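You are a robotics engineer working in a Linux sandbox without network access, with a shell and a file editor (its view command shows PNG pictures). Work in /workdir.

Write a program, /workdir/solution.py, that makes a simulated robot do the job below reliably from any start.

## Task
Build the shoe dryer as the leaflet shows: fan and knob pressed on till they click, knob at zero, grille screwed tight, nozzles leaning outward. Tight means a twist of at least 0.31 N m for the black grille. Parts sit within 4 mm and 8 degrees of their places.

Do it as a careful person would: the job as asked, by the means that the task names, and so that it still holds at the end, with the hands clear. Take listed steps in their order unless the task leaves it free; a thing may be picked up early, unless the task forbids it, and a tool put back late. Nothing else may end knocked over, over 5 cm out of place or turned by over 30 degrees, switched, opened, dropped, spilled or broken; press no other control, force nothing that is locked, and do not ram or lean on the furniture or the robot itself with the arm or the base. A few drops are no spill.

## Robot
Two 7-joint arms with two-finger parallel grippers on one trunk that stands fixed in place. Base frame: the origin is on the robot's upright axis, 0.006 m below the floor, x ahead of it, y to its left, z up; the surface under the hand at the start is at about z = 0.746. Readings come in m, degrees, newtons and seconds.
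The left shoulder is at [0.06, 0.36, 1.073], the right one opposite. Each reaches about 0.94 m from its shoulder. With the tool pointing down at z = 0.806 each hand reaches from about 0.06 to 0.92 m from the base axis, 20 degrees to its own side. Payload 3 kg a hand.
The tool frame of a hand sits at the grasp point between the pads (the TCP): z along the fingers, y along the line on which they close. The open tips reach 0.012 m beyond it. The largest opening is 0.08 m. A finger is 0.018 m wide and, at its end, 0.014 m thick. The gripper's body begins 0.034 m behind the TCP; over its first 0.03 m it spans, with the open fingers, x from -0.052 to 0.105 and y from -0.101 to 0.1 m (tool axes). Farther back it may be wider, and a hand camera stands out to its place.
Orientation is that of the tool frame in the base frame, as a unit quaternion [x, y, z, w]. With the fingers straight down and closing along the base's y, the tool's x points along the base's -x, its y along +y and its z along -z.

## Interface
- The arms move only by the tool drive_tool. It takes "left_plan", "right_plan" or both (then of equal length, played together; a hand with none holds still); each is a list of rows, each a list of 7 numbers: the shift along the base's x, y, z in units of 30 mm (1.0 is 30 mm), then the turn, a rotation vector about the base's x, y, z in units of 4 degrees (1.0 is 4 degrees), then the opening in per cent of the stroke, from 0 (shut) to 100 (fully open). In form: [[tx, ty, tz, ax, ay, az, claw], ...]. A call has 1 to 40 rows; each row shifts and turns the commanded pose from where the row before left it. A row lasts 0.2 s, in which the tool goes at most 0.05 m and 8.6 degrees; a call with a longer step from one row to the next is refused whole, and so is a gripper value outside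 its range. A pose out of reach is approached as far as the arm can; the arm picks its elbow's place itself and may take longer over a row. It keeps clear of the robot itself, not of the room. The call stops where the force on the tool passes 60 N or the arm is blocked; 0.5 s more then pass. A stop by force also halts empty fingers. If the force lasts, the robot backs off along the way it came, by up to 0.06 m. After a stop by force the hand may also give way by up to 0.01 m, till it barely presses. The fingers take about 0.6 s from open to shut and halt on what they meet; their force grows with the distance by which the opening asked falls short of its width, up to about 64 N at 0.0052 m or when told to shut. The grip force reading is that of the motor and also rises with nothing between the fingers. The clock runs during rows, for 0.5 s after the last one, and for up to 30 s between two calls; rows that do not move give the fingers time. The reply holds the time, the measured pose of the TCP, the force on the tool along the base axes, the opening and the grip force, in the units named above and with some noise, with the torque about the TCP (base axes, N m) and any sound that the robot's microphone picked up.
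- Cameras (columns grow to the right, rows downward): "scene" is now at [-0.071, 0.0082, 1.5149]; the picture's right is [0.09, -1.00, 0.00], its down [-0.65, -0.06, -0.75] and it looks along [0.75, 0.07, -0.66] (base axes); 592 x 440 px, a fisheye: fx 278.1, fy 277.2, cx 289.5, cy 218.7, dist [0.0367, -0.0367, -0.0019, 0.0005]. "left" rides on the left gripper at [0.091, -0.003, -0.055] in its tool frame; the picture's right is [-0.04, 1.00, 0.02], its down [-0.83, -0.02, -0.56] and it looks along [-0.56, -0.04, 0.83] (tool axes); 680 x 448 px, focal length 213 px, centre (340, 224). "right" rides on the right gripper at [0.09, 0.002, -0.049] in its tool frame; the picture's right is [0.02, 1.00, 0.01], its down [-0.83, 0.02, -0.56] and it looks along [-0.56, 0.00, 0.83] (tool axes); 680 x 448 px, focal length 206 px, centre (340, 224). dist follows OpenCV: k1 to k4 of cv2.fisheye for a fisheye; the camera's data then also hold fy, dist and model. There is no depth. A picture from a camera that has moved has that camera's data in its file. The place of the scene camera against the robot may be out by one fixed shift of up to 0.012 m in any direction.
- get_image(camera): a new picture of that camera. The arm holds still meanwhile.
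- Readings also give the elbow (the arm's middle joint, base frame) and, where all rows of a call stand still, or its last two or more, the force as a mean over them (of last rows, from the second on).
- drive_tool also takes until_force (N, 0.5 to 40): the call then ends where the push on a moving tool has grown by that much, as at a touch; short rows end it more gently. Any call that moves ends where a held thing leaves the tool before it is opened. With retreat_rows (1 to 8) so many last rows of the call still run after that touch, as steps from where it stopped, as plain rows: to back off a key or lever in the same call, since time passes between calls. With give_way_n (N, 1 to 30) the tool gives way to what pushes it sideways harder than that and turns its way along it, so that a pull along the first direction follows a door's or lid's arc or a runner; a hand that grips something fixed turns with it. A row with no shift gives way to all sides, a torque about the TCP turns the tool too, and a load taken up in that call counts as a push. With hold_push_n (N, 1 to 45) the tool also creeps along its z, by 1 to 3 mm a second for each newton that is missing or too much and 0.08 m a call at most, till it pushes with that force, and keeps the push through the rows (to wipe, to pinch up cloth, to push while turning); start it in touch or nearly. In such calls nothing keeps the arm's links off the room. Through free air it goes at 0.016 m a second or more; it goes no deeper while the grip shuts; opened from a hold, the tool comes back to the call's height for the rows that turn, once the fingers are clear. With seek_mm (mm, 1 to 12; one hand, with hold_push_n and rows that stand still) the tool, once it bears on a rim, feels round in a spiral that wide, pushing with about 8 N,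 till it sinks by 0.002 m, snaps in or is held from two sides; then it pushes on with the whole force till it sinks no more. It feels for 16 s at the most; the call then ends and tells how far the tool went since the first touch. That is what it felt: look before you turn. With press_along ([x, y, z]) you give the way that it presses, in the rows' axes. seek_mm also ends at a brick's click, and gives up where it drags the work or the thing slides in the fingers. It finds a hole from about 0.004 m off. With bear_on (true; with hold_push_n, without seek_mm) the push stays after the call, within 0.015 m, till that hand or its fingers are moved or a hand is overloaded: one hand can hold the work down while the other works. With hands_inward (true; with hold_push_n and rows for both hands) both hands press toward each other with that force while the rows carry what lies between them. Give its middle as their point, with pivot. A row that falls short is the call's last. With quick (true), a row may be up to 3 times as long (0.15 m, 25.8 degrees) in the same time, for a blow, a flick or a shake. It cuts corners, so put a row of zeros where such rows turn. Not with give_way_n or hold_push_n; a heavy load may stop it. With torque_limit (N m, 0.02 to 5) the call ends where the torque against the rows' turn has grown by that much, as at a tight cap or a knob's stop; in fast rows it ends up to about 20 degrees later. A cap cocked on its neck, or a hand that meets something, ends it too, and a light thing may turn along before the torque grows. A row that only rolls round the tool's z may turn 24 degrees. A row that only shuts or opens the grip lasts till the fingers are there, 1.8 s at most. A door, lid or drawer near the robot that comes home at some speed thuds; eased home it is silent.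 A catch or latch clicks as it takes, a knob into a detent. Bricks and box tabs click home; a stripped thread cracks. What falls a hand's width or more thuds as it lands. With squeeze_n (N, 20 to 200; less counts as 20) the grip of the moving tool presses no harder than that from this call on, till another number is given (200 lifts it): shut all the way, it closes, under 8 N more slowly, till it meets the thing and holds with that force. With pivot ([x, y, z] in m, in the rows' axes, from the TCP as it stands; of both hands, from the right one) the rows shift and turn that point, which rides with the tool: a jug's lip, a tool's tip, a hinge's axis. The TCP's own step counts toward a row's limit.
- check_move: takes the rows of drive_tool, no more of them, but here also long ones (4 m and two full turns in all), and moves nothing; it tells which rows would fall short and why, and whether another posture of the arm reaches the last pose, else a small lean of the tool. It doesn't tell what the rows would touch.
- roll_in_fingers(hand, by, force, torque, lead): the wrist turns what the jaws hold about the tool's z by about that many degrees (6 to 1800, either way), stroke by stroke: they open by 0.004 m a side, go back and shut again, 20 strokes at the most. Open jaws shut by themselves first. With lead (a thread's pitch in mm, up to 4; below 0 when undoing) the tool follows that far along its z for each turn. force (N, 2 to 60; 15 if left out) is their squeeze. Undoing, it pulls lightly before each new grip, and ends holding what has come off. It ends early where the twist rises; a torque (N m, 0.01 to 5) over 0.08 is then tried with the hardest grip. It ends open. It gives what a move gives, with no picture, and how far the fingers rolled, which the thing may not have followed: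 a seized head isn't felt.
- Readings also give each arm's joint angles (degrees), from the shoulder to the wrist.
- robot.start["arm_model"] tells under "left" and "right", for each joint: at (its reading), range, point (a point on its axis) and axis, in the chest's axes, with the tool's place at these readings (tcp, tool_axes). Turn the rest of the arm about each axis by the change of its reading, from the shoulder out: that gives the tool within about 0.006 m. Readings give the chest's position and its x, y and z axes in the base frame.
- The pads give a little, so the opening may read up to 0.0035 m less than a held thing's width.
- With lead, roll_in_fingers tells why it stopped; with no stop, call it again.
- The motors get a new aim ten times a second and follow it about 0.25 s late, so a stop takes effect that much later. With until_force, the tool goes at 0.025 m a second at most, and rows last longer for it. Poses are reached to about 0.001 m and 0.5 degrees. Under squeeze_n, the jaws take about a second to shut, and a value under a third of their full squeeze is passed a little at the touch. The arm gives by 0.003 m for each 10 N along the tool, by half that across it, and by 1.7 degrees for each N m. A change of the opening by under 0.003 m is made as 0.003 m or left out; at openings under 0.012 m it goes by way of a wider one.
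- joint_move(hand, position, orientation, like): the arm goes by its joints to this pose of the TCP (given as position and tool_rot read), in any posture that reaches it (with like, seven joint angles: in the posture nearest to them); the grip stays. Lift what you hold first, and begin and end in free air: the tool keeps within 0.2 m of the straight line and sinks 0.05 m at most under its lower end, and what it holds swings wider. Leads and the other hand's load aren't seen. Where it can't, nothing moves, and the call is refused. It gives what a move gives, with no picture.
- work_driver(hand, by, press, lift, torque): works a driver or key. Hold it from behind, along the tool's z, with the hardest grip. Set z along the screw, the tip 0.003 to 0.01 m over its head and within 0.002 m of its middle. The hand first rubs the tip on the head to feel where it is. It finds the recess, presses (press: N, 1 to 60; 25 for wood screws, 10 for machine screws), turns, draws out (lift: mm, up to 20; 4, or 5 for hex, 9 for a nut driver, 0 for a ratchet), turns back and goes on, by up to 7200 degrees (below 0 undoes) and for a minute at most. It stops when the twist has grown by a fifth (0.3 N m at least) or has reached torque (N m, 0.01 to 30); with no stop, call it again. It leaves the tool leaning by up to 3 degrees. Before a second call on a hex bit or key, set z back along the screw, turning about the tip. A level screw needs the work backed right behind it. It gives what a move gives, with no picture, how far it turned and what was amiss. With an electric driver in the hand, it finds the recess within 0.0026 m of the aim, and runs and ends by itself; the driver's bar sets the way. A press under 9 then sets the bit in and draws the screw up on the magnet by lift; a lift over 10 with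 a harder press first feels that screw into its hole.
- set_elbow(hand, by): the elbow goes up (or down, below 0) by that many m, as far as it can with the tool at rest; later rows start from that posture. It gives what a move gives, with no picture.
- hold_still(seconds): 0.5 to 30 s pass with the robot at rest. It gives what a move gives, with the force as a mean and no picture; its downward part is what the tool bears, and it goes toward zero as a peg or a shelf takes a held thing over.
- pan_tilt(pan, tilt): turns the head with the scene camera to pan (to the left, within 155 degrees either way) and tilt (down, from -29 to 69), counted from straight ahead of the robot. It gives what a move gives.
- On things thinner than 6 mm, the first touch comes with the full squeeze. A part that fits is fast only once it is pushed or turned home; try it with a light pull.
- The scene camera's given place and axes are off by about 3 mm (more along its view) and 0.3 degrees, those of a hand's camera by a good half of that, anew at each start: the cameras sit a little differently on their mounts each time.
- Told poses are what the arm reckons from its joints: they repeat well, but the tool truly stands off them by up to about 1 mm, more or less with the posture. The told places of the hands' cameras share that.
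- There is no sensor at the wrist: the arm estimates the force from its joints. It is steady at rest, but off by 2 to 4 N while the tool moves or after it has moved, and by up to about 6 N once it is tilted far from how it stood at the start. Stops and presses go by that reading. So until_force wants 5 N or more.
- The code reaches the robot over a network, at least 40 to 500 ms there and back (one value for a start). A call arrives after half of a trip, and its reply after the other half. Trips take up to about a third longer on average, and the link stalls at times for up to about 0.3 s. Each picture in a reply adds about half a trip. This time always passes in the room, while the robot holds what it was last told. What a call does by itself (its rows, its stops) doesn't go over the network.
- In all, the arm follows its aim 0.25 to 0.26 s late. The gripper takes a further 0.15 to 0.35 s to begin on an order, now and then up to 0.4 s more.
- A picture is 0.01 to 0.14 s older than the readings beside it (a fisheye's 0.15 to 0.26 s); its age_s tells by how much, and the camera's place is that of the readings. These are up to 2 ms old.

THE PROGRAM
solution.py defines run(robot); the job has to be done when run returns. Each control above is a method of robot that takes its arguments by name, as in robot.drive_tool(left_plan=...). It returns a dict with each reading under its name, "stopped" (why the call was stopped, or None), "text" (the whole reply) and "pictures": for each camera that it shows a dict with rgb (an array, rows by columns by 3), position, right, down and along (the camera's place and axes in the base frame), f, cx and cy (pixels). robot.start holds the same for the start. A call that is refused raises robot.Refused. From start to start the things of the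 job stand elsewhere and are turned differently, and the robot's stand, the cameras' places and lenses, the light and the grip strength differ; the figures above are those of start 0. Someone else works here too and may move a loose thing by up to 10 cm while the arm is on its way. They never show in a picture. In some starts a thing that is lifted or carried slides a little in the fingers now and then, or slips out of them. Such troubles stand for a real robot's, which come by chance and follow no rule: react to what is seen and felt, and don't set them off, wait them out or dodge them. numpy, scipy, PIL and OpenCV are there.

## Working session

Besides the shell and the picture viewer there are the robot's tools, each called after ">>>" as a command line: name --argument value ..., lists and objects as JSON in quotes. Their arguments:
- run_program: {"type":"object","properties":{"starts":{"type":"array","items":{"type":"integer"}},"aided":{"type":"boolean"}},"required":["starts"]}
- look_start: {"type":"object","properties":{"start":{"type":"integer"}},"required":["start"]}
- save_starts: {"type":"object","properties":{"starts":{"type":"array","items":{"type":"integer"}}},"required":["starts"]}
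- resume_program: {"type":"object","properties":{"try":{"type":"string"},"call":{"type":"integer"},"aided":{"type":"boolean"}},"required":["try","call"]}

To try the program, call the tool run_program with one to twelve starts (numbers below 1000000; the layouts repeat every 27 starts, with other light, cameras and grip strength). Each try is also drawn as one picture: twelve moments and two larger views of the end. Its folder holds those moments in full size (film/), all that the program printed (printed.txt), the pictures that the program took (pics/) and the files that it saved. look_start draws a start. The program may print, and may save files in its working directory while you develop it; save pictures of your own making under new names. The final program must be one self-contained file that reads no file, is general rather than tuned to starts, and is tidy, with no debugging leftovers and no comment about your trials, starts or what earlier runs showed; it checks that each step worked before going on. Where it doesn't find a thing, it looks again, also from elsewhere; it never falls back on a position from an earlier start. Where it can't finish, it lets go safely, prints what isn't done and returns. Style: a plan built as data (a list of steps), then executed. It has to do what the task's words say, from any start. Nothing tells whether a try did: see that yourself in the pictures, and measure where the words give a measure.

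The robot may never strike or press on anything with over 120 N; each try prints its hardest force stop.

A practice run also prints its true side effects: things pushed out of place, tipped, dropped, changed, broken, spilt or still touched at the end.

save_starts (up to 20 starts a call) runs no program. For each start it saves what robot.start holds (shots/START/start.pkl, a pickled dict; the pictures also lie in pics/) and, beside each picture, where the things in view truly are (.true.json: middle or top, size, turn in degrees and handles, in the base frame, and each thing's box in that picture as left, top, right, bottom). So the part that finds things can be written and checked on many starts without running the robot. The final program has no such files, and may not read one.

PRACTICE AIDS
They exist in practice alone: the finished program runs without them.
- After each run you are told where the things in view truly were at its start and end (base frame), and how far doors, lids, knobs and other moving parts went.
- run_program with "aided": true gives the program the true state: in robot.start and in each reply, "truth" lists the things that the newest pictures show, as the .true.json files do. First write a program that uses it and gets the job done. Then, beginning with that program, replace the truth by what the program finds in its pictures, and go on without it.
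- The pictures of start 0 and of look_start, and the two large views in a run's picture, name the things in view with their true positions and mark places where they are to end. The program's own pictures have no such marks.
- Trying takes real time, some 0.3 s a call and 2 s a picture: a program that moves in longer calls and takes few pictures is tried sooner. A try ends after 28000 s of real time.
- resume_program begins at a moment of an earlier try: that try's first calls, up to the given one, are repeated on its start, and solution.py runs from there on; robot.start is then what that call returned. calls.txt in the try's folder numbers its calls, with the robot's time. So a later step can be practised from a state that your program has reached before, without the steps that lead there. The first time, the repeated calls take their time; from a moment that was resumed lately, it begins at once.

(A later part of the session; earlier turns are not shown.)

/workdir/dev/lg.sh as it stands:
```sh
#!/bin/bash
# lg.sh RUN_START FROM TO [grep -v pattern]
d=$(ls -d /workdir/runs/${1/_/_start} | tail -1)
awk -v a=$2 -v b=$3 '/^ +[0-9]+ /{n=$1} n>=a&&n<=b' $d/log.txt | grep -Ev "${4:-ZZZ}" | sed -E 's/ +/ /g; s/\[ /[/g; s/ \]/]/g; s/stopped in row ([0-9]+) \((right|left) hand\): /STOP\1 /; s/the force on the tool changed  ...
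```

```bash
cd /workdir && grep -n "STEP\|ROUTE\|!!" runs/019_start19/log.txt | cut -c1-150; grep -n "STEP\|ROUTE\|!!" runs/019_start0/log.txt | cut -c1-150
```

```text
1:== STEP fan 0 call 0 t 0 cpu 0
54:  ROUTE fan [ 643.  -131.4  757. ] pick left g51 lean0 insert left g51 lean0
122:== STEP filter 0 call 85 t 120.6 cpu 26
123:  ROUTE filter [594.8 523.6 753. ] pick left g50 lean0 insert left g50 lean0
159:== STEP grille 0 call 108 t 141.7 cpu 27
160:  ROUTE grille [535.9 375.2 760.2] pick left g0 lean0 insert left g0 lean0
237:== STEP knob 0 call 162 t 234.8 cpu 29
238:  ROUTE knob [653.5 445.4 753.2] pick left g77 lean30 set_down left g77 lean30
270:  ROUTE knob [441.9 135.8 745. ] pick right g90 lean0 insert right g90 lean0
350:== STEP first cartridge 0 call 247 t 322.9 cpu 34
351:  ROUTE cartridge [ 619.5 -235.   767.8] pick left g63 lean10 insert left g63 lean10
390:== STEP second cartridge 0 call 273 t 364.3 cpu 35
391:  ROUTE cartridge [ 680.  -232.6  767.8] pick right g50 lean0 insert right g50 lean0
435:== STEP first long duct 0 call 304 t 414.5 cpu 36
436:  ROUTE long duct [727.9 -69.5 810.1] pick left g0 lean0 insert left g0 lean0
475:== STEP second long duct 0 call 330 t 446.1 cpu 37
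476:  ROUTE long duct [ 748.5 -148.6  810.3] pick right g50 lean10 insert right g50 lean10
515:== STEP first high nozzle 0 call 356 t 473.3 cpu 38
516:  ROUTE nozzle [716.4 456.3 794. ] pick left g41 lean0 insert left g41 lean0
553:== STEP second high nozzle 0 call 378 t 501.8 cpu 39
554:  ROUTE nozzle [786.7 449.3 794.1] pick left g21 lean0 insert left g21 lean0
636:!! second high nozzle: the part does not go in
637:== STEP second high nozzle 1 call 435 t 615.3 cpu 40
664:  ROUTE nozzle [441.6 134.7 785.5] pick left g21 lean0 insert left g21 lean0
741:!! second high nozzle: the part does not go in
742:== STEP second high nozzle 2 call 500 t 747.9 cpu 42
769:  ROUTE nozzle [441.  134.8 785.7] pick left g21 lean0 insert left g21 lean0
805:== STEP first short duct 0 call 534 t 793.5 cpu 44
806:  ROUTE short duct [ 742.6 -259.9  782.1] pick right g68 lean0 insert right g68 lean0
845:== STEP second short duct 0 call 560 t 824.0 cpu 45
846:  ROUTE short duct [ 809.1 -167.6  782.2] pick right g68 lean0 insert right g68 lean0
884:== STEP first low nozzle 0 call 585 t 850.4 cpu 46
885:  ROUTE nozzle [706.  348.2 793.5] pick left g41 lean0 insert left g41 lean0
930:== STEP second low nozzle 0 call 615 t 883.7 cpu 47
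931:  ROUTE nozzle [775.8 341.3 794. ] pick left g0 lean0 insert left g0 lean0
971:!! The shoe dryer is built.
972:!! time 916.1 cpu 48
1:== STEP fan 0 call 0 t 0 cpu 0
54:  ROUTE fan [ 584.9 -151.3  766.9] pick left g85 lean0 insert left g85 lean0
90:== STEP filter 0 call 58 t 110.4 cpu 27
91:  ROUTE filter [563.3 470.9 761.7] pick left g17 lean0 insert left g17 lean0
126:== STEP grille 0 call 80 t 136.1 cpu 28
127:  ROUTE grille [513.1 366.2 766.7] pick left g4 lean9 insert left g4 lean10
226:== STEP knob 0 call 151 t 279.5 cpu 30
227:  ROUTE knob [685.1 492.7 761.9] pick left g254 lean10 insert left g254 lean10
299:== STEP first cartridge 0 call 205 t 349.9 cpu 32
300:  ROUTE cartridge [ 546.2 -255.7  778.6] pick left g125 lean0 insert left g125 lean0
338:== STEP second cartridge 0 call 230 t 387.1 cpu 33
339:  ROUTE long duct [724.1 -99.8 822.9] pick right g0 lean0 set_down right g0 lean0
371:  ROUTE cartridge [ 754.3 -117.4  777.4] pick right g447 lean20 hand_over left g175 lean77 insert left g175 lean0
392:!! second cartridge: the right arm stopped: stopped in row 2 (right hand): the arm was blocked (forearm on something outside); the commanded pose 
393:== STEP second cartridge 1 call 268 t 449.0 cpu 39
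396:!! second cartridge: the right arm stopped: stopped in row 3 (right hand): the force on the tool passed its limit at 70 N (the readings are from a
397:== STEP second cartridge 2 call 270 t 461.6 cpu 39
401:!! second cartridge: the right arm stopped: stopped in row 3 (right hand): the force on the tool passed its limit at 71 N (the readings are from a
402:== STEP second cartridge 3 call 273 t 465.5 cpu 39
406:!! second cartridge: the right arm stopped: stopped in row 3 (right hand): the force on the tool passed its limit at 74 N (the readings are from a
410:!! withdrawing: the right arm stopped: stopped in row 3 (right hand): the force on the tool passed its limit at 72 N (the readings are from after 
416:!! Not done: second cartridge, first long duct, second long duct, first high nozzle, second high nozzle, first short duct, second short duct, firs
417:!! time 480.8 cpu 40
```

View /workdir/runs/019_start19/film.png

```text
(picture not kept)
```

```bash
cd /workdir && dev/lg.sh 019_19 247 304; grep SURVEY runs/019_start*/log.txt | cut -c1-80
```

```text
 247 t323 R click/lift_off/drive 3 [-0. -0. 24.9] -> [603.1 136.6 844.] F [-0.5 -1.2 0.1] Tz 0.07 w9.9
== STEP first cartridge 0 call 247 t 322.9 cpu 34
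 ROUTE cartridge [619.5 -235. 767.8] pick left g63 lean10 insert left g63 lean10
 248 t325 R fly/travel/drive 4 [-0. -0. 80.3] -> [602.9 136.8 923.8] F [-1.6 1. -0.9] Tz 0.06 w9.9
 249 t329 R fly/travel/drive 16 [-262.9 -446.8 170.1] -> [340.2 -310.9 1093.6] F [-1. 2.5 1.1] Tz 0.12 w9.9
 250 t330 R travel/reach/drive 1 [-0.2 0.9 -3.6] -> [339.4 -309.4 1091.] F [0.6 0.6 1.1] Tz 0.23 w9.9
 251 t335 L approach/travel/drive 26 [277.8 -544.3 -251.] -> [618.7 -234.9 838.] F [-0.9 1.1 -1.2] Tz 0.0 w31.7
 252 t336 L travel/reach/drive 1 [-0.2 0.3 -12.2] -> [618.5 -234.4 825.9] F [-1.5 0.4 1.] Tz -0.02 w31.7
 253 img left approach/watch/look
 follow cartridge 0.51 [-0.2 -0.3 -0.1 -0. -0. -0.2] err [0.2 -0.3 -0.4] yaw 0 tilt 0.1/0 
 254 t337 L approach/reach/drive 1 [-0.3 -0.5 -17.2] -> [617.5 -234.9 809.7] F [-1.7 1.4 1.5] Tz -0.02 w31.7
 255 t338 L approach/reach/drive 1 [0.7 -0. -1.] -> [618.3 -234.5 807.9] F [-1.9 1.2 1.1] Tz -0.03 w31.7
 256 t339 L approach/reach/drive 1 [-0.1 -0.4 0.8] -> [618.7 -234.7 808.9] F [-1.9 1.4 2.2] Tz -0.15 w31.7
 257 t340 L approach/lower/drive 4 [-0.5 -0.2 -18.6] until_force=6 -> [618.1 -235.5 789.4] F [-0.3 1.5 2.] Tz 0.07 w31.7
 short -0.9
 258 img left approach/watch/look
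 follow cartridge 0.49 [0.3 0.3 -0.1 0. 0. -0.2] err [0.6 -0. -0.5] yaw -0 tilt 0.0/0 
 259 t341 L take_hold/reach/drive 1 [0.5 0.8 0.8] -> [618.3 -234.7 790.7] F [-0.7 2.3 1.4] Tz -0.04 w31.7
 260 t342 L take_hold/close_on/grip 1 [0. 0. 0.] -> [618.3 -234.6 790.7] F [-0.7 2.3 1.3] Tz -0.05 w22.4
 261 img left pick/watch/look
 held cartridge 0.37 0.41 [0. -0.2 0. -0. 0. -0.] err [0.7 0.2 -0.5] yaw -0 tilt 0.0/0
 262 t343 L pick/drive 3 [0. 0. 16.] -> [618.9 -234.4 806.4] F [-0.2 2.2 0.2] Tz -0.14 w22.4
 263 img left pick/watch/look
 held cartridge 0.37 0.39 [-0.2 0.2 -0.1 -0.1 -0. -0.1] err [0. 0.3 -0.8] yaw 0 tilt 0.1/0
 264 t351 L carry/travel/drive 36 [60. 456.4 77.3] -> [678.3 221.9 883.9] F [0.7 -0.3 1.1] Tz -0.05 w22.4
 265 t352 L travel/reach/drive 1 [0.6 0.1 -22.] -> [679.6 221.8 862.1] F [-0.7 -0.8 1.6] Tz -0.08 w22.4
 266 img left insert/watch/look
 held cartridge 0.58 0.6 [0.1 0.4 0.1 -0. -0. -0.] err [0.1 0.6 -0.1] yaw 0 tilt 0.1/0
 follow base 0.37 [0.2 0.1 -0.2 0. -0. -0.1] err [-0.1 -0.1 1.9] yaw 0 tilt 0.1/0 
 267 t353 L insert/reach/drive 2 [-0. 0.3 -17.3] -> [679.3 221.8 844.5] F [-0.6 -1.5 0.7] Tz 0.08 w22.4
 268 img left insert/watch/look
 held cartridge 0.58 0.62 [-0.1 -0.3 -0. 0. -0. 0.] err [0.1 0.6 -0.7] yaw -0 tilt 0.1/0
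 follow base 0.42 [0.2 -0. -0.1 0. -0. 0.] err [0.2 -0.1 1.9] yaw 0 tilt 0.1/0 
 269 t355 L insert/lower/drive 9 [0.2 0.2 -43.5] until_force=6 -> [679.9 221.4 830.8] F [0.5 -0.9 -4.9] Tz 0.07 w22.4 STOP5 force
 short 29.8
 270 t362 L insert/push 3 [0. 0. 0.] hold_push_n=8.7 seek_mm=4 -> [678.7 221.4 824.8] F [-1.4 0.1 -0.4] Tz 0.13 w22.4 the left tool went since the first touch: [-0.0014, 0.0, -0.0052] STOP3 
 271 t363 L release/lift_off/grip 1 [0. 0. 0.] -> [678.7 221.3 824.9] F [-0.9 -0.4 -0.2] Tz 0.09 w32.3
 272 t364 L release/lift_off/drive 3 [0. 0. 34.8] -> [678.8 221.9 859.6] F [-1.3 1. -0.1] Tz -0.16 w32.3
 273 img left insert/watch/look
 follow base 0.39 [-0.2 -0.1 -0.1 0. -0. 0.] err [-0. -0.2 1.8] yaw 0 tilt 0.1/0 
 follow cartridge 0.36 [-0.1 0. 0.9 -0.1 -0.2 -0.] err [0.9 0.9 -16.4] yaw -0 tilt 0.3/0 
== STEP second cartridge 0 call 273 t 364.3 cpu 35
 ROUTE cartridge [680. -232.6 767.8] pick right g50 lean0 insert right g50 lean0
 274 t366 L fly/travel/drive 3 [0. -0. 66.3] -> [678.5 221.1 925.5] F [-1.1 0. 1.8] Tz -0.07 w32.3
 275 t369 L fly/travel/drive 11 [-338.5 88.9 165.9] -> [340.2 310.9 1091.7] F [-0.4 1.3 0.7] Tz -0.07 w32.3
 276 t374 R approach/travel/drive 24 [340.5 76.6 -252.3] -> [680.1 -232.5 839.1] F [-0.6 0.9 1.5] Tz 0.04 w33.0
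 277 t375 R travel/reach/drive 1 [-0.1 -0.1 -13.2] -> [680. -233.3 825.9] F [0.6 -0.8 -0.2] Tz 0.09 w33.0
 278 img right approach/watch/look
 follow cartridge 0.62 [-0.4 -0.4 -0.1 -0. -0.1 0.3] err [-0.4 0.1 -0.3] yaw 0 tilt 0.1/0 
 279 t376 R approach/reach/drive 1 [-0.5 0.4 -17.1] -> [678.9 -232.3 808.1] F [-0.5 1.5 0.5] Tz 0.12 w33.0
 280 t377 R approach/reach/drive 1 [0.6 -0.6 0.7] -> [680.3 -233.7 809.6] F [-0.5 0.9 -0.4] Tz 0.13 w33.0
 281 t378 R approach/reach/drive 1 [-0.8 0.8 -0.8] -> [678.9 -232.4 808.3] F [-0.1 1.6 0.2] Tz 0.2 w33.0
 282 t379 R approach/lower/drive 4 [0.6 -0.5 -17.8] until_force=6 -> [679.9 -232.3 790.1] F [-0.1 1.8 1.1] Tz 0.13 w33.0
 short -0.4
 283 img right approach/watch/look
 follow cartridge 0.6 [-0.6 -0.4 0. 0.1 -0.1 0.4] err [-1.1 -0.3 -0.3] yaw -0 tilt 0.2/0 
 284 t380 R take_hold/reach/drive 1 [-1.1 -1.1 0.4] -> [678.9 -233.8 791.4] F [0.2 -0.1 0.1] Tz 0.22 w33.0
 285 t381 R take_hold/reach/drive 1 [-0.1 0.4 -0.9] -> [678.9 -233.9 789.5] F [-0.3 -0.7 -0.1] Tz 0.14 w33.0
 286 t381 R take_hold/reach/drive 1 [-0.1 0.5 1.] -> [678.7 -232.4 790.4] F [0.2 -0.2 -0.7] Tz 0.07 w33.0
 287 t383 R take_hold/close_on/grip 1 [0. 0. 0.] -> [678.6 -232.5 790.4] F [0. -0.2 -0.4] Tz 0.08 w22.4
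 288 img right pick/watch/look
 held cartridge 0.51 0.51 [-0.1 -0.2 -0.1 0. 0. -0.] err [-1.3 -1.1 -0.2] yaw 0 tilt 0.2/0
 289 t384 R pick/drive 3 [0. 0. 16.] -> [678.7 -232.5 806.6] F [0.8 0.7 0.1] Tz 0.04 w22.4
 290 img right pick/watch/look
 held cartridge 0.57 0.56 [-0.1 -0.5 -0.1 0. -0. -0.] err [-1.3 -0.7 0.1] yaw -0 tilt 0.3/0
 291 t388 R carry/travel/drive 17 [4.3 293. 76.1] -> [682.9 59.2 882.1] F [0.1 1.8 -0.6] Tz 0.15 w22.4
 292 t389 R travel/reach/drive 1 [0.1 1.3 -21.2] -> [682.9 60.8 861.8] F [0.1 0.5 -1.] Tz -0.08 w22.4
 293 img right insert/watch/look
 held cartridge 0.77 0.81 [0.1 0.1 0.1 0.1 -0. -0.] err [-0.4 0.9 0.2] yaw -0 tilt 0.3/0
 follow base 0.58 [-0.1 0.1 0.1 -0. -0. 0.] err [-0.1 -0.1 1.9] yaw 0 tilt 0.1/0 
 294 t390 R insert/reach/drive 2 [0.2 -0.1 -17.8] -> [682.9 60.9 843.2] F [0.1 1.3 0.4] Tz 0.19 w22.4
 295 t391 R insert/reach/drive 1 [0.2 -0.2 0.8] -> [683. 60.8 844.3] F [-0.8 0.8 0.9] Tz 0.12 w22.4
 296 img right insert/watch/look
 held cartridge 0.75 0.79 [-0. 0.2 -0. 0. -0. -0.] err [-0.4 1. -0.3] yaw 0 tilt 0.3/0
 follow base 0.56 [-0.3 -0.1 0.1 -0. -0. -0.] err [-0.3 -0.2 2.] yaw 0 tilt 0.1/0 
 297 t392 R insert/lower/drive 9 [0. -0.3 -43.8] until_force=6 -> [683.6 61.4 831.2] F [0.6 0.5 -3.9] Tz 0.19 w22.4 STOP5 force
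 short 30.7
 298 t410 R insert/push 3 [0. 0. 0.] hold_push_n=8.9 seek_mm=4 -> [681.2 60. 823.2] F [5.4 0.5 5.9] Tz -0.04 w22.4 the right tool went since the first touch: [-0.0023, -0.0016, -0.0079]
 299 t410 R insert/bear 1 [0.5 -0. 1.3] -> [681.2 59.9 823.2] F [3.7 -1.6 5.6] Tz 0.03 w22.4
 300 t411 R insert/bear 1 [0.4 -0.2 1.2] -> [681.2 59.9 823.2] F [5. 1. 3.4] Tz 0.03 w22.4
 301 t412 R insert/bear 1 [0.5 0. 0.7] -> [681.2 59.9 823.2] F [3.1 0.4 2.5] Tz -0.01 w22.4
 302 t413 R release/lift_off/grip 1 [0. 0. 0.] -> [681.2 59.9 823.2] F [0. 0.5 -0.3] Tz 0.03 w32.3
 303 t414 R release/lift_off/drive 3 [-0. -0. 35.7] -> [678.9 60.2 855.5] F [0.3 1.3 1.1] Tz 0.01 w32.3
 304 img right insert/watch/look
 follow base 0.52 [-0.1 -0.5 0.1 0. -0. -0.3] err [0.6 0.3 2.1] yaw 0 tilt 0.1/0 
 follow cartridge 0.37 [-0.1 -0. -0.9 0. -0.1 0.1] err [1. 0.3 -16.9] yaw -0 tilt 0.2/3 
== STEP first long duct 0 call 304 t 414.5 cpu 36
 ROUTE long duct [727.9 -69.5 810.1] pick left g0 lean0 insert left g0 lean0
runs/019_start0/log.txt:  SURVEY scale 0.9782 table 745.7 [-0.3  1.2  4.4 -0.   
runs/019_start19/log.txt:  SURVEY scale 0.9308 table 737.2 [-0.1  0.2 -1.4 -0.2 
runs/019_start26/log.txt:  SURVEY scale 0.9782 table 730.2 [ 0.7  1.2 -2.   0.  
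```

```bash
cd /workdir && grep -A1 -h "insert/lower\|insert/push" runs/019_start26/log.txt | grep -v '^--' | sed -E 's/ +/ /g; s/stopped in row ([0-9]+) \((right|left) hand\): /STOP\1 /; s/the force on the tool changed by as much as was asked.*/force/' | grep -v "release/lift\|img" | cut -c1-260; grep "insert/push" runs/019_start19/log.txt | sed -E 's/.*went since/went/' | cut -c1-200; grep -A2 "insert/lower" runs/019_start0/log.txt | tail -3 | cut -c1-300
```

```text
 57 t94 R insert/lower/drive 5 [ 0.3 -0.1 -22.2] until_force=6 -> [687.2 -0.5 787.9] F [1. 2.3 3.5] Tz 0.11 w15.5 STOP5 force
 short 8.1
 102 t143 L insert/lower/drive 5 [ -0.4 -0.1 -21.5] until_force=6 -> [687.5 -1.2 807.5] F [-0.1 -0.7 1.3] Tz -0.02 w13.3 STOP5 force
 short 7.5
 125 t171 R insert/lower/drive 5 [ 0.1 -0.1 -20.3] until_force=6 -> [687.2 -0.8 829.8] F [1.9 0.3 2.3] Tz 0.12 w11.8 STOP5 force
 short 8.4
 184 t281 L insert/lower/drive 5 [ 0.5 -0. -20.5] until_force=6 -> [607.6 7.5 807.2] F [ 0.3 -0.7 0.8] Tz -0.12 w25.7 STOP5 force
 short 7.5
 242 t337 R insert/lower/drive 9 [ 0.9 -0.3 -44.5] until_force=6 -> [695.4 83.5 828.3] F [ 1.1 0.2 -2.4] Tz 0.05 w23.6 STOP5 force
 short 31.7
 243 t342 R insert/push 3 [0. 0. 0.] hold_push_n=8.7 seek_mm=4 -> [695.7 83.5 803.3] F [ 1.2 2.7 -1.7] Tz -0.05 w23.6 the right tool went since the first touch: [0.0001, -0.0002, -0.0223] STOP3 it sank and bears again, or is held from two sides; the commanded 
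 269 t367 R insert/lower/drive 10 [ -0.2 0.1 -45.5] until_force=6 -> [679.2 -83.6 827.3] F [-0.2 3.5 -3.5] Tz 0.13 w23.6 STOP5 force
 short 30.0
 270 t372 R insert/push 3 [0. 0. 0.] hold_push_n=8.6 seek_mm=4 -> [679.2 -82.7 804.2] F [ 0.3 -0.1 1.9] Tz 0.01 w23.6 the right tool went since the first touch: [-0.0004, 0.0007, -0.0214] STOP3 it sank and bears again, or is held from two sides; the commanded 
 292 t395 R insert/lower/drive 7 [ -0.4 0.1 -33.9] until_force=6 -> [769.2 75.8 908. ] F [-0.1 -0.3 1.8] Tz 0.17 w27.3 STOP7 force
 short 7.1
 314 t416 R insert/lower/drive 7 [ -0.3 -0.6 -33.7] until_force=6 -> [753.5 -92. 908.9] F [0.9 0.9 1.5] Tz 0.06 w27.3 STOP7 force
 short 6.7
 338 t447 L insert/lower/drive 7 [ -0.1 -0.1 -31.8] until_force=6 -> [ 750.2 -117.5 981.5] F [-0.6 -2.1 -0.7] Tz -0.21 w45.0 STOP7 force
 short 7.6
 362 t478 L insert/lower/drive 7 [ 0.1 0.2 -31.1] until_force=6 -> [ 771.1 99.5 1002.2] F [-0.4 0.1 0.6] Tz -0.13 w44.6 STOP3 force
 short 28.4
 363 t496 L insert/push 3 [0. 0. 0.] hold_push_n=8.1 seek_mm=4 -> [773.3 99.5 982. ] F [-1.9 1.5 9.9] Tz -0.13 w44.6 the left tool went since the first touch: [0.0018, 0.0012, 0.0001]
 364 t497 L insert/bear 1 [-0.1 0.2 2.5] -> [772.8 99.7 981.8] F [-1.4 0.4 6. ] Tz -0.03 w44.6
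 391 t528 R insert/lower/drive 7 [ 0.2 0.2 -33.3] until_force=6 -> [621.4 89.9 850.2] F [0.9 2.2 2.1] Tz 0.21 w27.3 STOP7 force
 short 6.7
 414 t553 R insert/lower/drive 7 [ -0.2 0. -33.9] until_force=6 -> [605.2 -77.6 861.3] F [-0.2 0. -1.1] Tz 0.1 w27.3 STOP7 force
 short 6.9
 439 t582 L insert/lower/drive 7 [ 0.2 -0.5 -31.7] until_force=6 -> [ 601.3 -108.3 935.8] F [-1.4 -1.1 1.1] Tz -0.03 w43.4 STOP7 force
 short 6.7
 462 t613 L insert/lower/drive 7 [ -0.5 0.1 -32. ] until_force=6 -> [622.6 112.8 922.1] F [-0.2 -0.5 0.7] Tz 0.01 w44.6 STOP7 force
 short 6.8
went the first touch: [-0.0014, 0.0, -0.0052] stopped in row 3 (left hand): it sank and bears again, or is held from two sides; the commanded pose is now the measured one
went the first touch: [-0.0023, -0.0016, -0.0079]
went the first touch: [0.0002, -0.0005, -0.0001]
went the first touch: [0.0005, -0.0002, -0.0001]
went the first touch: [0.0007, 0.0, 0.0]
went the first touch: [0.0007, 0.0001, -0.0001]
went the first touch: [0.0006, -0.0008, 0.0001]
went the first touch: [0.0006, -0.0001, 0.0004]
went the first touch: [-0.0006, 0.0007, 0.0]
went the first touch: [0.0, -0.0002, 0.0]
  226 t384 L insert/lower/drive  10 [  0.1  -0.1 -45.6] until_force=6 -> [519.9 127.9 819.2] F [0.5 1.9 2.1] Tz 0.03 w23.4 stopped in row 10 (left hand): the force on the tool changed by as much as was asked; the commanded pose now lies on the row's lin
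      short 6.7
  227 t384 L insert/release/bear  1 [-0.1  0.   0.7] -> [519.7 127.9 819.7] F [0.8 1.9 0.2] Tz 0.02 w23.4
```

```bash
cd /workdir && dev/lg.sh 019_19 384 412 'reach/drive.*ZZ'; dev/lg.sh 019_19 522 534
```

```text
 384 t508 L approach/reach/drive 1 [-0.1 -0.2 -0.7] -> [787.6 461.3 859.9] F [-1. 1. 2.4] Tz -0.05 w51.8
 385 t511 L approach/lower/drive 9 [0.3 0.1 -43.3] until_force=6 -> [788. 461. 817.3] F [-1.8 2.1 3.1] Tz 0.15 w51.8
 short 0.7
 386 img left approach/watch/look
 follow nozzle 0.46 [-0.3 0. -0.2 -0.2 -0.1 -0.7] err [0.6 0.3 1.] yaw -0 tilt 0.4/0 
 387 t512 L take_hold/reach/drive 1 [-0.2 0.7 -1.] -> [787.8 461.5 815.8] F [-1.4 2.7 1.5] Tz 0.1 w51.8
 388 t514 L take_hold/close_on/grip 1 [0. 0. 0.] -> [787.8 461.6 815.8] F [-1.5 2.9 1.5] Tz 0.1 w42.9
 389 img left pick/watch/look
 held nozzle 0.47 0.49 [-0.1 0.3 0. -0. -0. 0.2] err [-0.1 1.2 0.9] yaw -0 tilt 0.5/0
 390 t515 L pick/drive 3 [0. 0. 16.] -> [787.7 461.8 831.2] F [-0.9 2.4 0.7] Tz -0.09 w42.9
 391 img left pick/watch/look
 held nozzle 0.45 0.46 [-0.1 0. -0.1 -0.1 -0. -0.1] err [0.6 0.3 0.4] yaw -0 tilt 0.5/0
 392 t517 L carry/travel/drive 9 [-38.6 -217. 187.1] -> [749.3 245.4 1018.1] F [1.1 1.9 1.5] Tz 0.1 w42.9
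 393 t518 L travel/reach/drive 1 [-0.2 -0.6 -2.4] -> [748.7 244. 1016.5] F [0.7 1.6 1.9] Tz 0.12 w42.9
 394 img left insert/watch/look
 held nozzle 0.51 0.51 [0.3 -0. 0.2 0.1 -0. -0.1] err [0.1 1. 1.4] yaw -1 tilt 0.1/1
 follow base 0.43 [0.1 0.5 -0. -0. 0. 0.1] err [1. 0.7 1.7] yaw 0 tilt 0.1/0 
 follow long duct 0.78 [0. -0. -0. 0.1 0.1 0.3] err [0.8 0.2 -0.1] yaw 1 tilt 0.0/0 
 395 t519 L insert/reach/drive 2 [0.5 0.9 -17.6] -> [749.1 245.2 998.6] F [-0.8 1.2 -0.1] Tz 0.12 w42.9
 396 t520 L insert/reach/drive 1 [0.1 -0.3 0.3] -> [749.6 244.7 998.6] F [-1.3 1.4 -0.3] Tz 0.03 w42.9
 397 t521 L insert/reach/drive 1 [-0.4 0.2 0.3] -> [749.8 245.5 999.7] F [-0.3 0.7 -0.6] Tz -0.03 w42.9
 398 img left insert/watch/look
 held nozzle 0.51 0.51 [-0.1 -0. -0.1 -0. 0. -0.] err [0.3 0.6 0.6] yaw -1 tilt 0.5/1
 follow base 0.43 [-0. -0.4 0. -0. -0. -0.] err [0.9 0.3 1.7] yaw 0 tilt 0.1/0 
 follow long duct 0.9 [0. -0. -0.2 -0. 0. -0.2] err [0.8 -0.3 -0.3] yaw 0 tilt 0.0/0 
 399 t522 L insert/reach/drive 1 [-0.3 -0.9 -1.] -> [748.6 244.5 998.4] F [-0.4 1.2 0.2] Tz -0.01 w42.9
 400 t522 L insert/reach/drive 1 [0.9 0.1 0.3] -> [749.9 244.5 998.2] F [-0.7 1.6 0.2] Tz -0.01 w42.9
 401 t524 L insert/lower/drive 7 [-0.4 0.1 -30.1] until_force=6 -> [750.1 244.4 994.3] F [-0.3 0.1 0.8] Tz 0.01 w42.9 STOP3 force
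 short 26.2
 402 t541 L insert/push 3 [0. 0. 0.] hold_push_n=8.2 seek_mm=4 -> [750.3 243.7 994.3] F [-2.7 2.1 8.9] Tz -0.11 w42.9 the left tool went since the first touch: [0.0002, -0.0005, -0.0001]
 403 t542 L insert/bear 1 [-0.2 0. 2.3] -> [750.3 244. 994.2] F [-1.8 2.3 4.8] Tz -0.08 w42.9
 404 t542 L insert/bear 1 [-0.1 0.1 1.2] -> [750.2 243.8 994.3] F [-1.6 2.1 4.] Tz -0.07 w42.9
 405 t543 L insert/bear 1 [-0.1 0. 1.] -> [750.3 245.1 994.1] F [-1.5 1.8 1.6] Tz -0.11 w42.9
 406 t544 L insert/drive 1 [0. 0. 4.6] until_force=8 -> [750.3 244.8 998.8] F [-1.2 2. -0.5] Tz -0.22 w42.9
 407 img left insert/watch/look
 held nozzle 0.49 0.55 [0.2 0.2 0.2 -0.1 -0. 0.1] err [0.6 1.1 0.5] yaw -0 tilt 0.2/0
 follow base 0.42 [0.1 0.2 -0. -0. -0. -0.] err [1.1 0.5 1.7] yaw 0 tilt 0.1/0 
 follow long duct 0.87 [-0. -0. -0. 0.1 0. 0.4] err [1. 0.7 -0.4] yaw 1 tilt 0.1/0 
 408 t545 L insert/reach/drive 1 [-0.9 -0.7 0.1] -> [749. 244.1 999.1] F [-1.3 1.5 0.5] Tz -0.1 w42.9
 409 t546 L insert/reach/drive 1 [0.4 -0. -0.2] -> [749.2 243.8 999.] F [-1.2 1.2 0.2] Tz -0.11 w42.9
 410 t547 L insert/lower/drive 7 [0.2 0.3 -30.7] until_force=6 -> [749.3 244.1 994.3] F [-1.6 1.3 1.] Tz -0.01 w42.9 STOP3 force
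 short 26.0
 411 t564 L insert/push 3 [0. 0. 0.] hold_push_n=8.2 seek_mm=4 -> [750.2 244. 994.1] F [-0.2 2. 9.4] Tz -0.07 w42.9 the left tool went since the first touch: [0.0005, -0.0002, -0.0001]
 412 t565 L insert/bear 1 [0.1 0.1 2.4] -> [750.2 243.9 994.2] F [0.1 2.2 5.3] Tz -0.09 w42.9
 522 t781 L pick/drive 3 [0. 0. 16.] -> [448. 139.8 823.8] F [1.1 0.6 0.9] Tz -0.09 w42.9
 523 img left pick/watch/look
 held nozzle 0.56 0.57 [0.1 0.3 0.1 -0. -0. 0.1] err [1.2 -0. 0.5] yaw -0 tilt 0.5/0
 524 t785 L carry/travel/drive 12 [301.3 104.9 195.7] -> [749.2 244.2 1020.1] F [-0.5 0.5 1.2] Tz -0.02 w42.9
 525 t786 L travel/reach/drive 1 [0.1 0.5 -3.8] -> [749.4 244.3 1015.8] F [-0.3 1. 1.1] Tz 0.04 w42.9
 526 img left insert/watch/look
 held nozzle 0.48 0.52 [-0. -0.1 -0.1 -0.1 0. -0.2] err [-0.2 -0. 0.5] yaw -1 tilt 0.4/1
 follow base 0.44 [-0.3 0.4 -0. -0. -0. 0.] err [0.8 0.6 1.8] yaw 0 tilt 0.1/0 
 follow long duct 0.75 [0. -0. -0.2 0. 0.1 -0.] err [-0. 0.5 0.4] yaw 1 tilt 0.1/0 
 527 t787 L insert/reach/drive 2 [0.1 0.7 -16.7] -> [749.4 246.1 998.9] F [-1.1 0.6 0.8] Tz 0.06 w42.9
 528 t787 L insert/reach/drive 1 [0.1 -1.1 0.2] -> [749.3 245. 1000.1] F [-1.5 0.4 0.5] Tz 0.01 w42.9
 529 t788 L insert/reach/drive 1 [0.2 -0. -1.] -> [749.3 244.9 998.7] F [-1.5 0. 1.1] Tz 0.06 w42.9
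 530 img left insert/watch/look
 held nozzle 0.54 0.54 [0. 0.4 -0. -0.1 -0. 0.2] err [-0.2 0.7 1.3] yaw -0 tilt 0.0/0
 follow base 0.43 [0.2 -0.2 -0. -0. -0. 0.1] err [1. 0.5 1.8] yaw 0 tilt 0.1/0 
 follow long duct 0.86 [-0. -0. -0. 0.1 0. -0.2] err [0.1 0.3 0.3] yaw 1 tilt 0.0/0 
 531 t791 L insert/lower/drive 7 [0. -0.3 -30.2] until_force=6 -> [749.7 244.5 976.1] F [-1.6 0.6 1.4] Tz 0.01 w42.9 STOP7 force
 short 7.6
 532 t792 L release/lift_off/grip 1 [0. 0. 0.] -> [749.7 244.4 976.] F [-0.9 0.4 1.3] Tz 0.0 w52.8
 533 t794 L release/lift_off/drive 6 [0. 0. 61.] -> [749.7 244.6 1036.9] F [0.3 0.7 1.9] Tz -0.26 w52.8
 534 img left insert/watch/look
 follow base 0.43 [-0.2 0. -0. -0. 0. -0.1] err [0.8 0.5 1.7] yaw 0 tilt 0.1/0 
 follow nozzle 0.38 [0.1 -0. 0.6 -0.5 -0.2 0.3] err [-0.3 -0.3 0.6] yaw 0 tilt 0.4/0 
== STEP first short duct 0 call 534 t 793.5 cpu 44
 ROUTE short duct [742.6 -259.9 782.1] pick right g68 lean0 insert right g68 lean0
```

```bash
cd /workdir && W=250 dev/lg.sh 019_0 262 284; dev/lg.sh 019_19 50 85 'reach'
```

```text
 262 t438 R take_hold/close_on/grip 1 [0. 0. 0.] -> [756.1 -115.3 800.2] F [-1.9 -0.8 0.4] Tz 0.05 w23.4
 263 img right pick/watch/look
 held cartridge 0.38 0.38 [-0. -0.2 -0. 0. -0. 0.] err [-0.5 1.1 -0.6] yaw 0 tilt 179.8/0
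 264 t440 R pick/drive 3 [0. 0. 16.] -> [755.9 -115. 815.2] F [-1.7 0.3 -1.2] Tz 0.0 w23.4
 265 img right pick/watch/look
 held cartridge 0.41 0.42 [-0.1 -0.6 -0.1 -0. -0. -0.1] err [-0.1 1.2 -1.6] yaw -0 tilt 179.9/0
 266 t445 R carry/travel/drive 18 [-311.9 36.3 138.7] -> [492.7 -11. 950.3] F [0.7 1.6 -0.8] Tz 0.06 w23.4 the right forearm leant on something, up to 64 N stops so far: 1 STOP16 the arm was blocked (forearm on something outside); the commanded pose 
 267 t447 R hand_over/carry/travel joint 1 [0 0 0] hand=right position=[0.4440427417581151, -0.07866390242239857, 0.9538663110993637] orientation=[-0.45393525806979484, 0.59879698669817, 0.40214503452188954, 0.5231293543777569] like=[18.4756636203128
 268 t449 R travel/reach/drive 5 [-122.4 -22. -2.8] -> [559.7 -42.7 956.4] F [0.2 0.9 -0.7] Tz -0.13 w23.4 the right forearm leant on something, up to 54 N hardest press of base, trunk or arm so far: 54 N stops so far: 3 STOP2 the arm was blocked (fo
!! second cartridge: the right arm stopped: STOP2 the arm was blocked (forearm on something outside); the commanded pose is now the measured one
== STEP second cartridge 1 call 268 t 449.0 cpu 39
 269 t460 R carry/travel/drive 37 [-256.8 151.1 -82.5] -> [302.8 108.5 873.8] F [-3.4 0.1 -0.9] Tz 0.1 w23.4 hardest press of base, trunk or arm so far: 54 N stops so far: 3
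 270 t462 R travel/reach/drive 3 [-4.3 -9.5 -65.4] -> [298.6 104.9 830.1] F [-3.8 1.1 5.2] Tz 0.11 w23.4 hardest press of base, trunk or arm so far: 54 N stops so far: 4, the hardest at 70 N STOP3 the force on the tool passed its limit at 70 N (the r
!! second cartridge: the right arm stopped: STOP3 the force on the tool passed its limit at 70 N (the readings are from after the stop); the commanded pose is now the measured one
== STEP second cartridge 2 call 270 t 461.6 cpu 39
 271 t463 R carry/travel/drive 2 [0. -0. 31.5] -> [297.7 103.3 859.8] F [-2.4 -0.6 -1.] Tz -0.05 w23.4 hardest press of base, trunk or arm so far: 54 N stops so far: 4, the hardest at 70 N
 272 t464 R carry/travel/drive 1 [5.2 5.1 13.8] -> [302.4 108.6 873.9] F [-2.7 0.6 -0.6] Tz 0.07 w23.4 hardest press of base, trunk or arm so far: 54 N stops so far: 4, the hardest at 70 N
 273 t466 R travel/reach/drive 3 [-3.9 -9.6 -65.5] -> [297.4 103.4 828.4] F [-3. 1. 1.2] Tz -0.09 w23.4 hardest press of base, trunk or arm so far: 54 N stops so far: 5, the hardest at 71 N STOP3 the force on the tool passed its limit at 71 N (the re
!! second cartridge: the right arm stopped: STOP3 the force on the tool passed its limit at 71 N (the readings are from after the stop); the commanded pose is now the measured one
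== STEP second cartridge 3 call 273 t 465.5 cpu 39
 274 t467 R carry/travel/drive 2 [0. -0. 34.2] -> [297.3 103. 862.8] F [-3.4 0.3 -0.9] Tz 0.22 w23.4 hardest press of base, trunk or arm so far: 54 N stops so far: 5, the hardest at 71 N
 275 t468 R carry/travel/drive 1 [5.6 5.4 10.8] -> [302.6 108. 873.1] F [-3.5 0.7 -1.] Tz 0.01 w23.4 hardest press of base, trunk or arm so far: 54 N stops so far: 5, the hardest at 71 N
 276 t469 R travel/reach/drive 3 [-4.1 -9. -64.7] -> [300.3 108.2 828.3] F [-2.5 0.4 2.4] Tz 0.12 w23.4 hardest press of base, trunk or arm so far: 54 N stops so far: 6, the hardest at 74 N STOP3 the force on the tool passed its limit at 74 N (the re
!! second cartridge: the right arm stopped: STOP3 the force on the tool passed its limit at 74 N (the readings are from after the stop); the commanded pose is now the measured one
 277 t471 R carry/travel/drive 2 [0. -0. 34.1] -> [299.8 107.7 861.6] F [-2.7 -0.4 -0.8] Tz -0.03 w23.4 hardest press of base, trunk or arm so far: 54 N stops so far: 6, the hardest at 74 N
 278 t472 R carry/travel/drive 1 [3.1 0.7 12.] -> [302.6 108.4 874.] F [-3.3 -0.2 -0.7] Tz -0.01 w23.4 hardest press of base, trunk or arm so far: 54 N stops so far: 6, the hardest at 74 N
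 279 t473 R travel/reach/drive 3 [-4.1 -9.4 -65.6] -> [300.1 102. 831.2] F [-3.6 0.5 2.1] Tz 0.18 w23.4 hardest press of base, trunk or arm so far: 54 N stops so far: 7, the hardest at 74 N STOP3 the force on the tool passed its limit at 72 N (the re
!! withdrawing: the right arm stopped: STOP3 the force on the tool passed its limit at 72 N (the readings are from after the stop); the commanded pose is now the measured one
 280 t476 R fly/travel/drive 8 [0. -0. 182.9] -> [300.6 102.4 958.5] F [-4. 0.4 -0.2] Tz 0.1 w23.4 right hand out of reach, approached as far as the arm can: row 6 (row 6: the arm would meet the other arm; short by 0.01 m and 0.0 hardest press of bas
 281 t478 R fly/travel/drive 17 [39.4 -412.4 135.3] -> [300.7 102.4 958.5] F [-3.9 0.5 0.1] Tz 0.1 w23.4 right hand out of reach, approached as far as the arm can: row 1 (row 1: the arm would meet the other arm; short by 0.038 m and 0. hardest press 
 282 t479 R travel/reach/drive 15 [39.3 -412.4 131.5] -> [300.8 99.2 959.3] F [-3. -0.4 -0.9] Tz 0.06 w23.4 right hand out of reach, approached as far as the arm can: row 1 (row 1: the arm would meet the other arm; short by 0.026 m and 6. hardest pre
 283 t480 R travel/reach/drive 15 [39.2 -409.2 130.7] -> [300.7 99.3 959.3] F [-3. -0.3 -0.9] Tz 0.06 w23.4 right hand out of reach, approached as far as the arm can: row 1 (row 1: the arm would meet the other arm; short by 0.029 m and 6. hardest pre
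 284 t481 R travel/reach/drive 15 [39.3 -409.3 130.7] -> [300.7 99.3 959.3] F [-3. -0.1 -0.7] Tz 0.07 w23.4 right hand out of reach, approached as far as the arm can: row 1 (row 1: the arm would meet the other arm; short by 0.029 m and 6. hardest pre
!! Not done: second cartridge, first long duct, second long duct, first high nozzle, second high nozzle, first short duct, second short duct, first low nozzle, second low nozzle
!! time 480.8 cpu 40
 50 t93 L carry/travel/drive 12 [38.1 271.7 66.3] -> [679.7 140.4 853.8] F [-2.5 -0.3 2.4] Tz -0.01 w14.9
 52 img left insert/watch/look
 held fan 0.54 0.55 [0.1 -0. 0. -0.1 -0. -0.3] err [0.1 0.2 0.7] yaw 3 tilt 0.2/0
 follow base 0.48 [-0.4 0.1 -0.1 0. -0. -0.] err [0. 0.7 1.6] yaw 0 tilt 0.1/0 
 55 img left insert/watch/look
 held fan 0.5 0.49 [0. -0.1 0. 0.1 -0. 0.4] err [-0. 0.1 0.3] yaw 3 tilt 0.1/0
 follow base 0.47 [0.2 -0.2 -0.1 -0. -0. 0.] err [0.3 0.4 1.6] yaw 0 tilt 0.1/0 
 59 t100 L insert/lower/drive 5 [0. 0.3 -21.8] until_force=6 -> [681. 140.2 792.8] F [0.4 0.7 3.3] Tz 0.18 w14.9 STOP5 force
 short 8.4
 60 t101 L release/lift_off/grip 1 [0. 0. 0.] -> [680.9 140.2 792.8] F [0. 0.7 2.7] Tz 0.19 w25.1
 61 t102 L release/lift_off/drive 3 [0. -0. 34.1] -> [680.8 140.4 827.] F [-0.9 0.2 0.9] Tz -0.09 w25.1
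 62 img left insert/watch/look
 follow base 0.5 [0.1 -0.1 -0. 0. -0. 0.1] err [0.3 0.3 1.5] yaw 0 tilt 0.1/0 
 follow fan 0.43 [0.2 -0.1 1.1 -0.1 -0.3 0.] err [0.4 0.3 -0.1] yaw 3 tilt 0.4/0 
 63 t104 L approach/travel/drive 1 [0.5 -0.1 11.7] -> [681.2 140.2 838.2] F [-0.7 0.3 1.6] Tz 0.01 w0.0
 64 img left approach/watch/look
 follow base 0.45 [-0. 0.1 0.1 0. -0. -0.1] err [0.3 0.4 1.7] yaw 0 tilt 0.1/0 
 follow fan 0.46 [0.1 -0.1 -0.2 -0.1 -0.2 -0.1] err [0.5 0.3 -0.1] yaw 2 tilt 0.6/0 
 68 t108 L approach/lower/drive 4 [0.2 0.2 -17.] until_force=6 -> [681.8 140.8 803.8] F [0. 0.1 3.4] Tz 0.13 w0.0 STOP4 force
 short 1.3
 69 img left approach/watch/look
 follow base 0.49 [-0.1 -0. -0. 0. -0. -0.] err [0.2 0.4 1.6] yaw 0 tilt 0.1/0 
 follow fan 0.45 [0.1 -0. 0.2 0.1 0.2 0.1] err [0.4 0.3 0.] yaw 2 tilt 0.3/0 
 70 t109 L click/bear 1 [0.1 -0.1 -3.4] -> [682.1 140.8 803.6] F [-2.3 1.2 11.4] Tz 0.09 w0.0
 71 t110 L click/bear 1 [-0.1 0. -1.3] -> [682.1 140.8 803.6] F [-3.3 1.7 13.7] Tz 0.11 w0.0
 72 t110 L click/bear 1 [-0.2 0.1 -0.7] -> [682.1 140.8 803.6] F [-3.4 1.8 13.9] Tz 0.11 w0.0
 73 t111 L click/bear 1 [-0.2 0.1 -0.7] -> [682. 140.8 803.6] F [-1.7 1.8 15.3] Tz 0.11 w0.0
 74 t112 L click/bear 1 [-0.1 0.1 -4.2] -> [682. 140.7 803.5] F [-4.9 3.1 23.4] Tz 0.1 w0.0
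 75 t112 L click/bear 1 [-0.3 0.2 -2.1] -> [682. 140.7 803.4] F [-6.6 3.8 27.4] Tz 0.1 w0.0
 76 t113 L click/bear 1 [-0.5 0.2 -1.] -> [682.1 140.6 803.3] F [-7. 3.9 29.6] Tz 0.1 w0.0
 77 t114 L click/bear 1 [-0.5 0.2 -0.5] -> [681.7 140.9 802.6] F [-4.7 3.7 28.5] Tz 0.08 w0.0 heard: snap
 78 t115 L click/bear 1 [-0.3 0.2 -0.8] -> [681.7 140.9 802.6] F [-5. 2.3 30.1] Tz 0.09 w0.0
 79 t116 L click/bear 1 [-0.3 0.1 -0.3] -> [681.7 140.8 802.6] F [-5.1 2.4 30.1] Tz 0.06 w0.0
 80 t116 L click/lift_off/bear 1 [-0.3 0.1 7.5] -> [681.7 140.8 802.6] F [3.6 -0.9 15.2] Tz 0.09 w0.0
 81 t117 L click/lift_off/bear 1 [0.4 -0.2 3.6] -> [681.5 141. 802.6] F [2.9 -1.7 7.5] Tz 0.1 w0.0
 82 t118 L click/lift_off/bear 1 [0.3 -0.2 1.6] -> [680.2 141.1 802.9] F [2.5 0.4 5.1] Tz 0.07 w0.0
 83 t119 L click/lift_off/bear 1 [0.3 -0. 1.] -> [679.9 141.1 802.9] F [0.5 0.6 3.6] Tz 0.06 w0.0
 84 t120 L click/lift_off/grip 1 [0. 0. 0.] -> [679.9 141. 802.9] F [0.2 0.3 3.1] Tz 0.08 w9.9
 85 t121 L click/lift_off/drive 2 [0. -0. 23.8] -> [680.3 141.6 826.] F [0.4 1.3 2.] Tz -0.2 w9.9
== STEP filter 0 call 85 t 120.6 cpu 26
 ROUTE filter [594.8 523.6 753.] pick left g50 lean0 insert left g50 lean0
```

View /workdir/runs/019_start0/film.png

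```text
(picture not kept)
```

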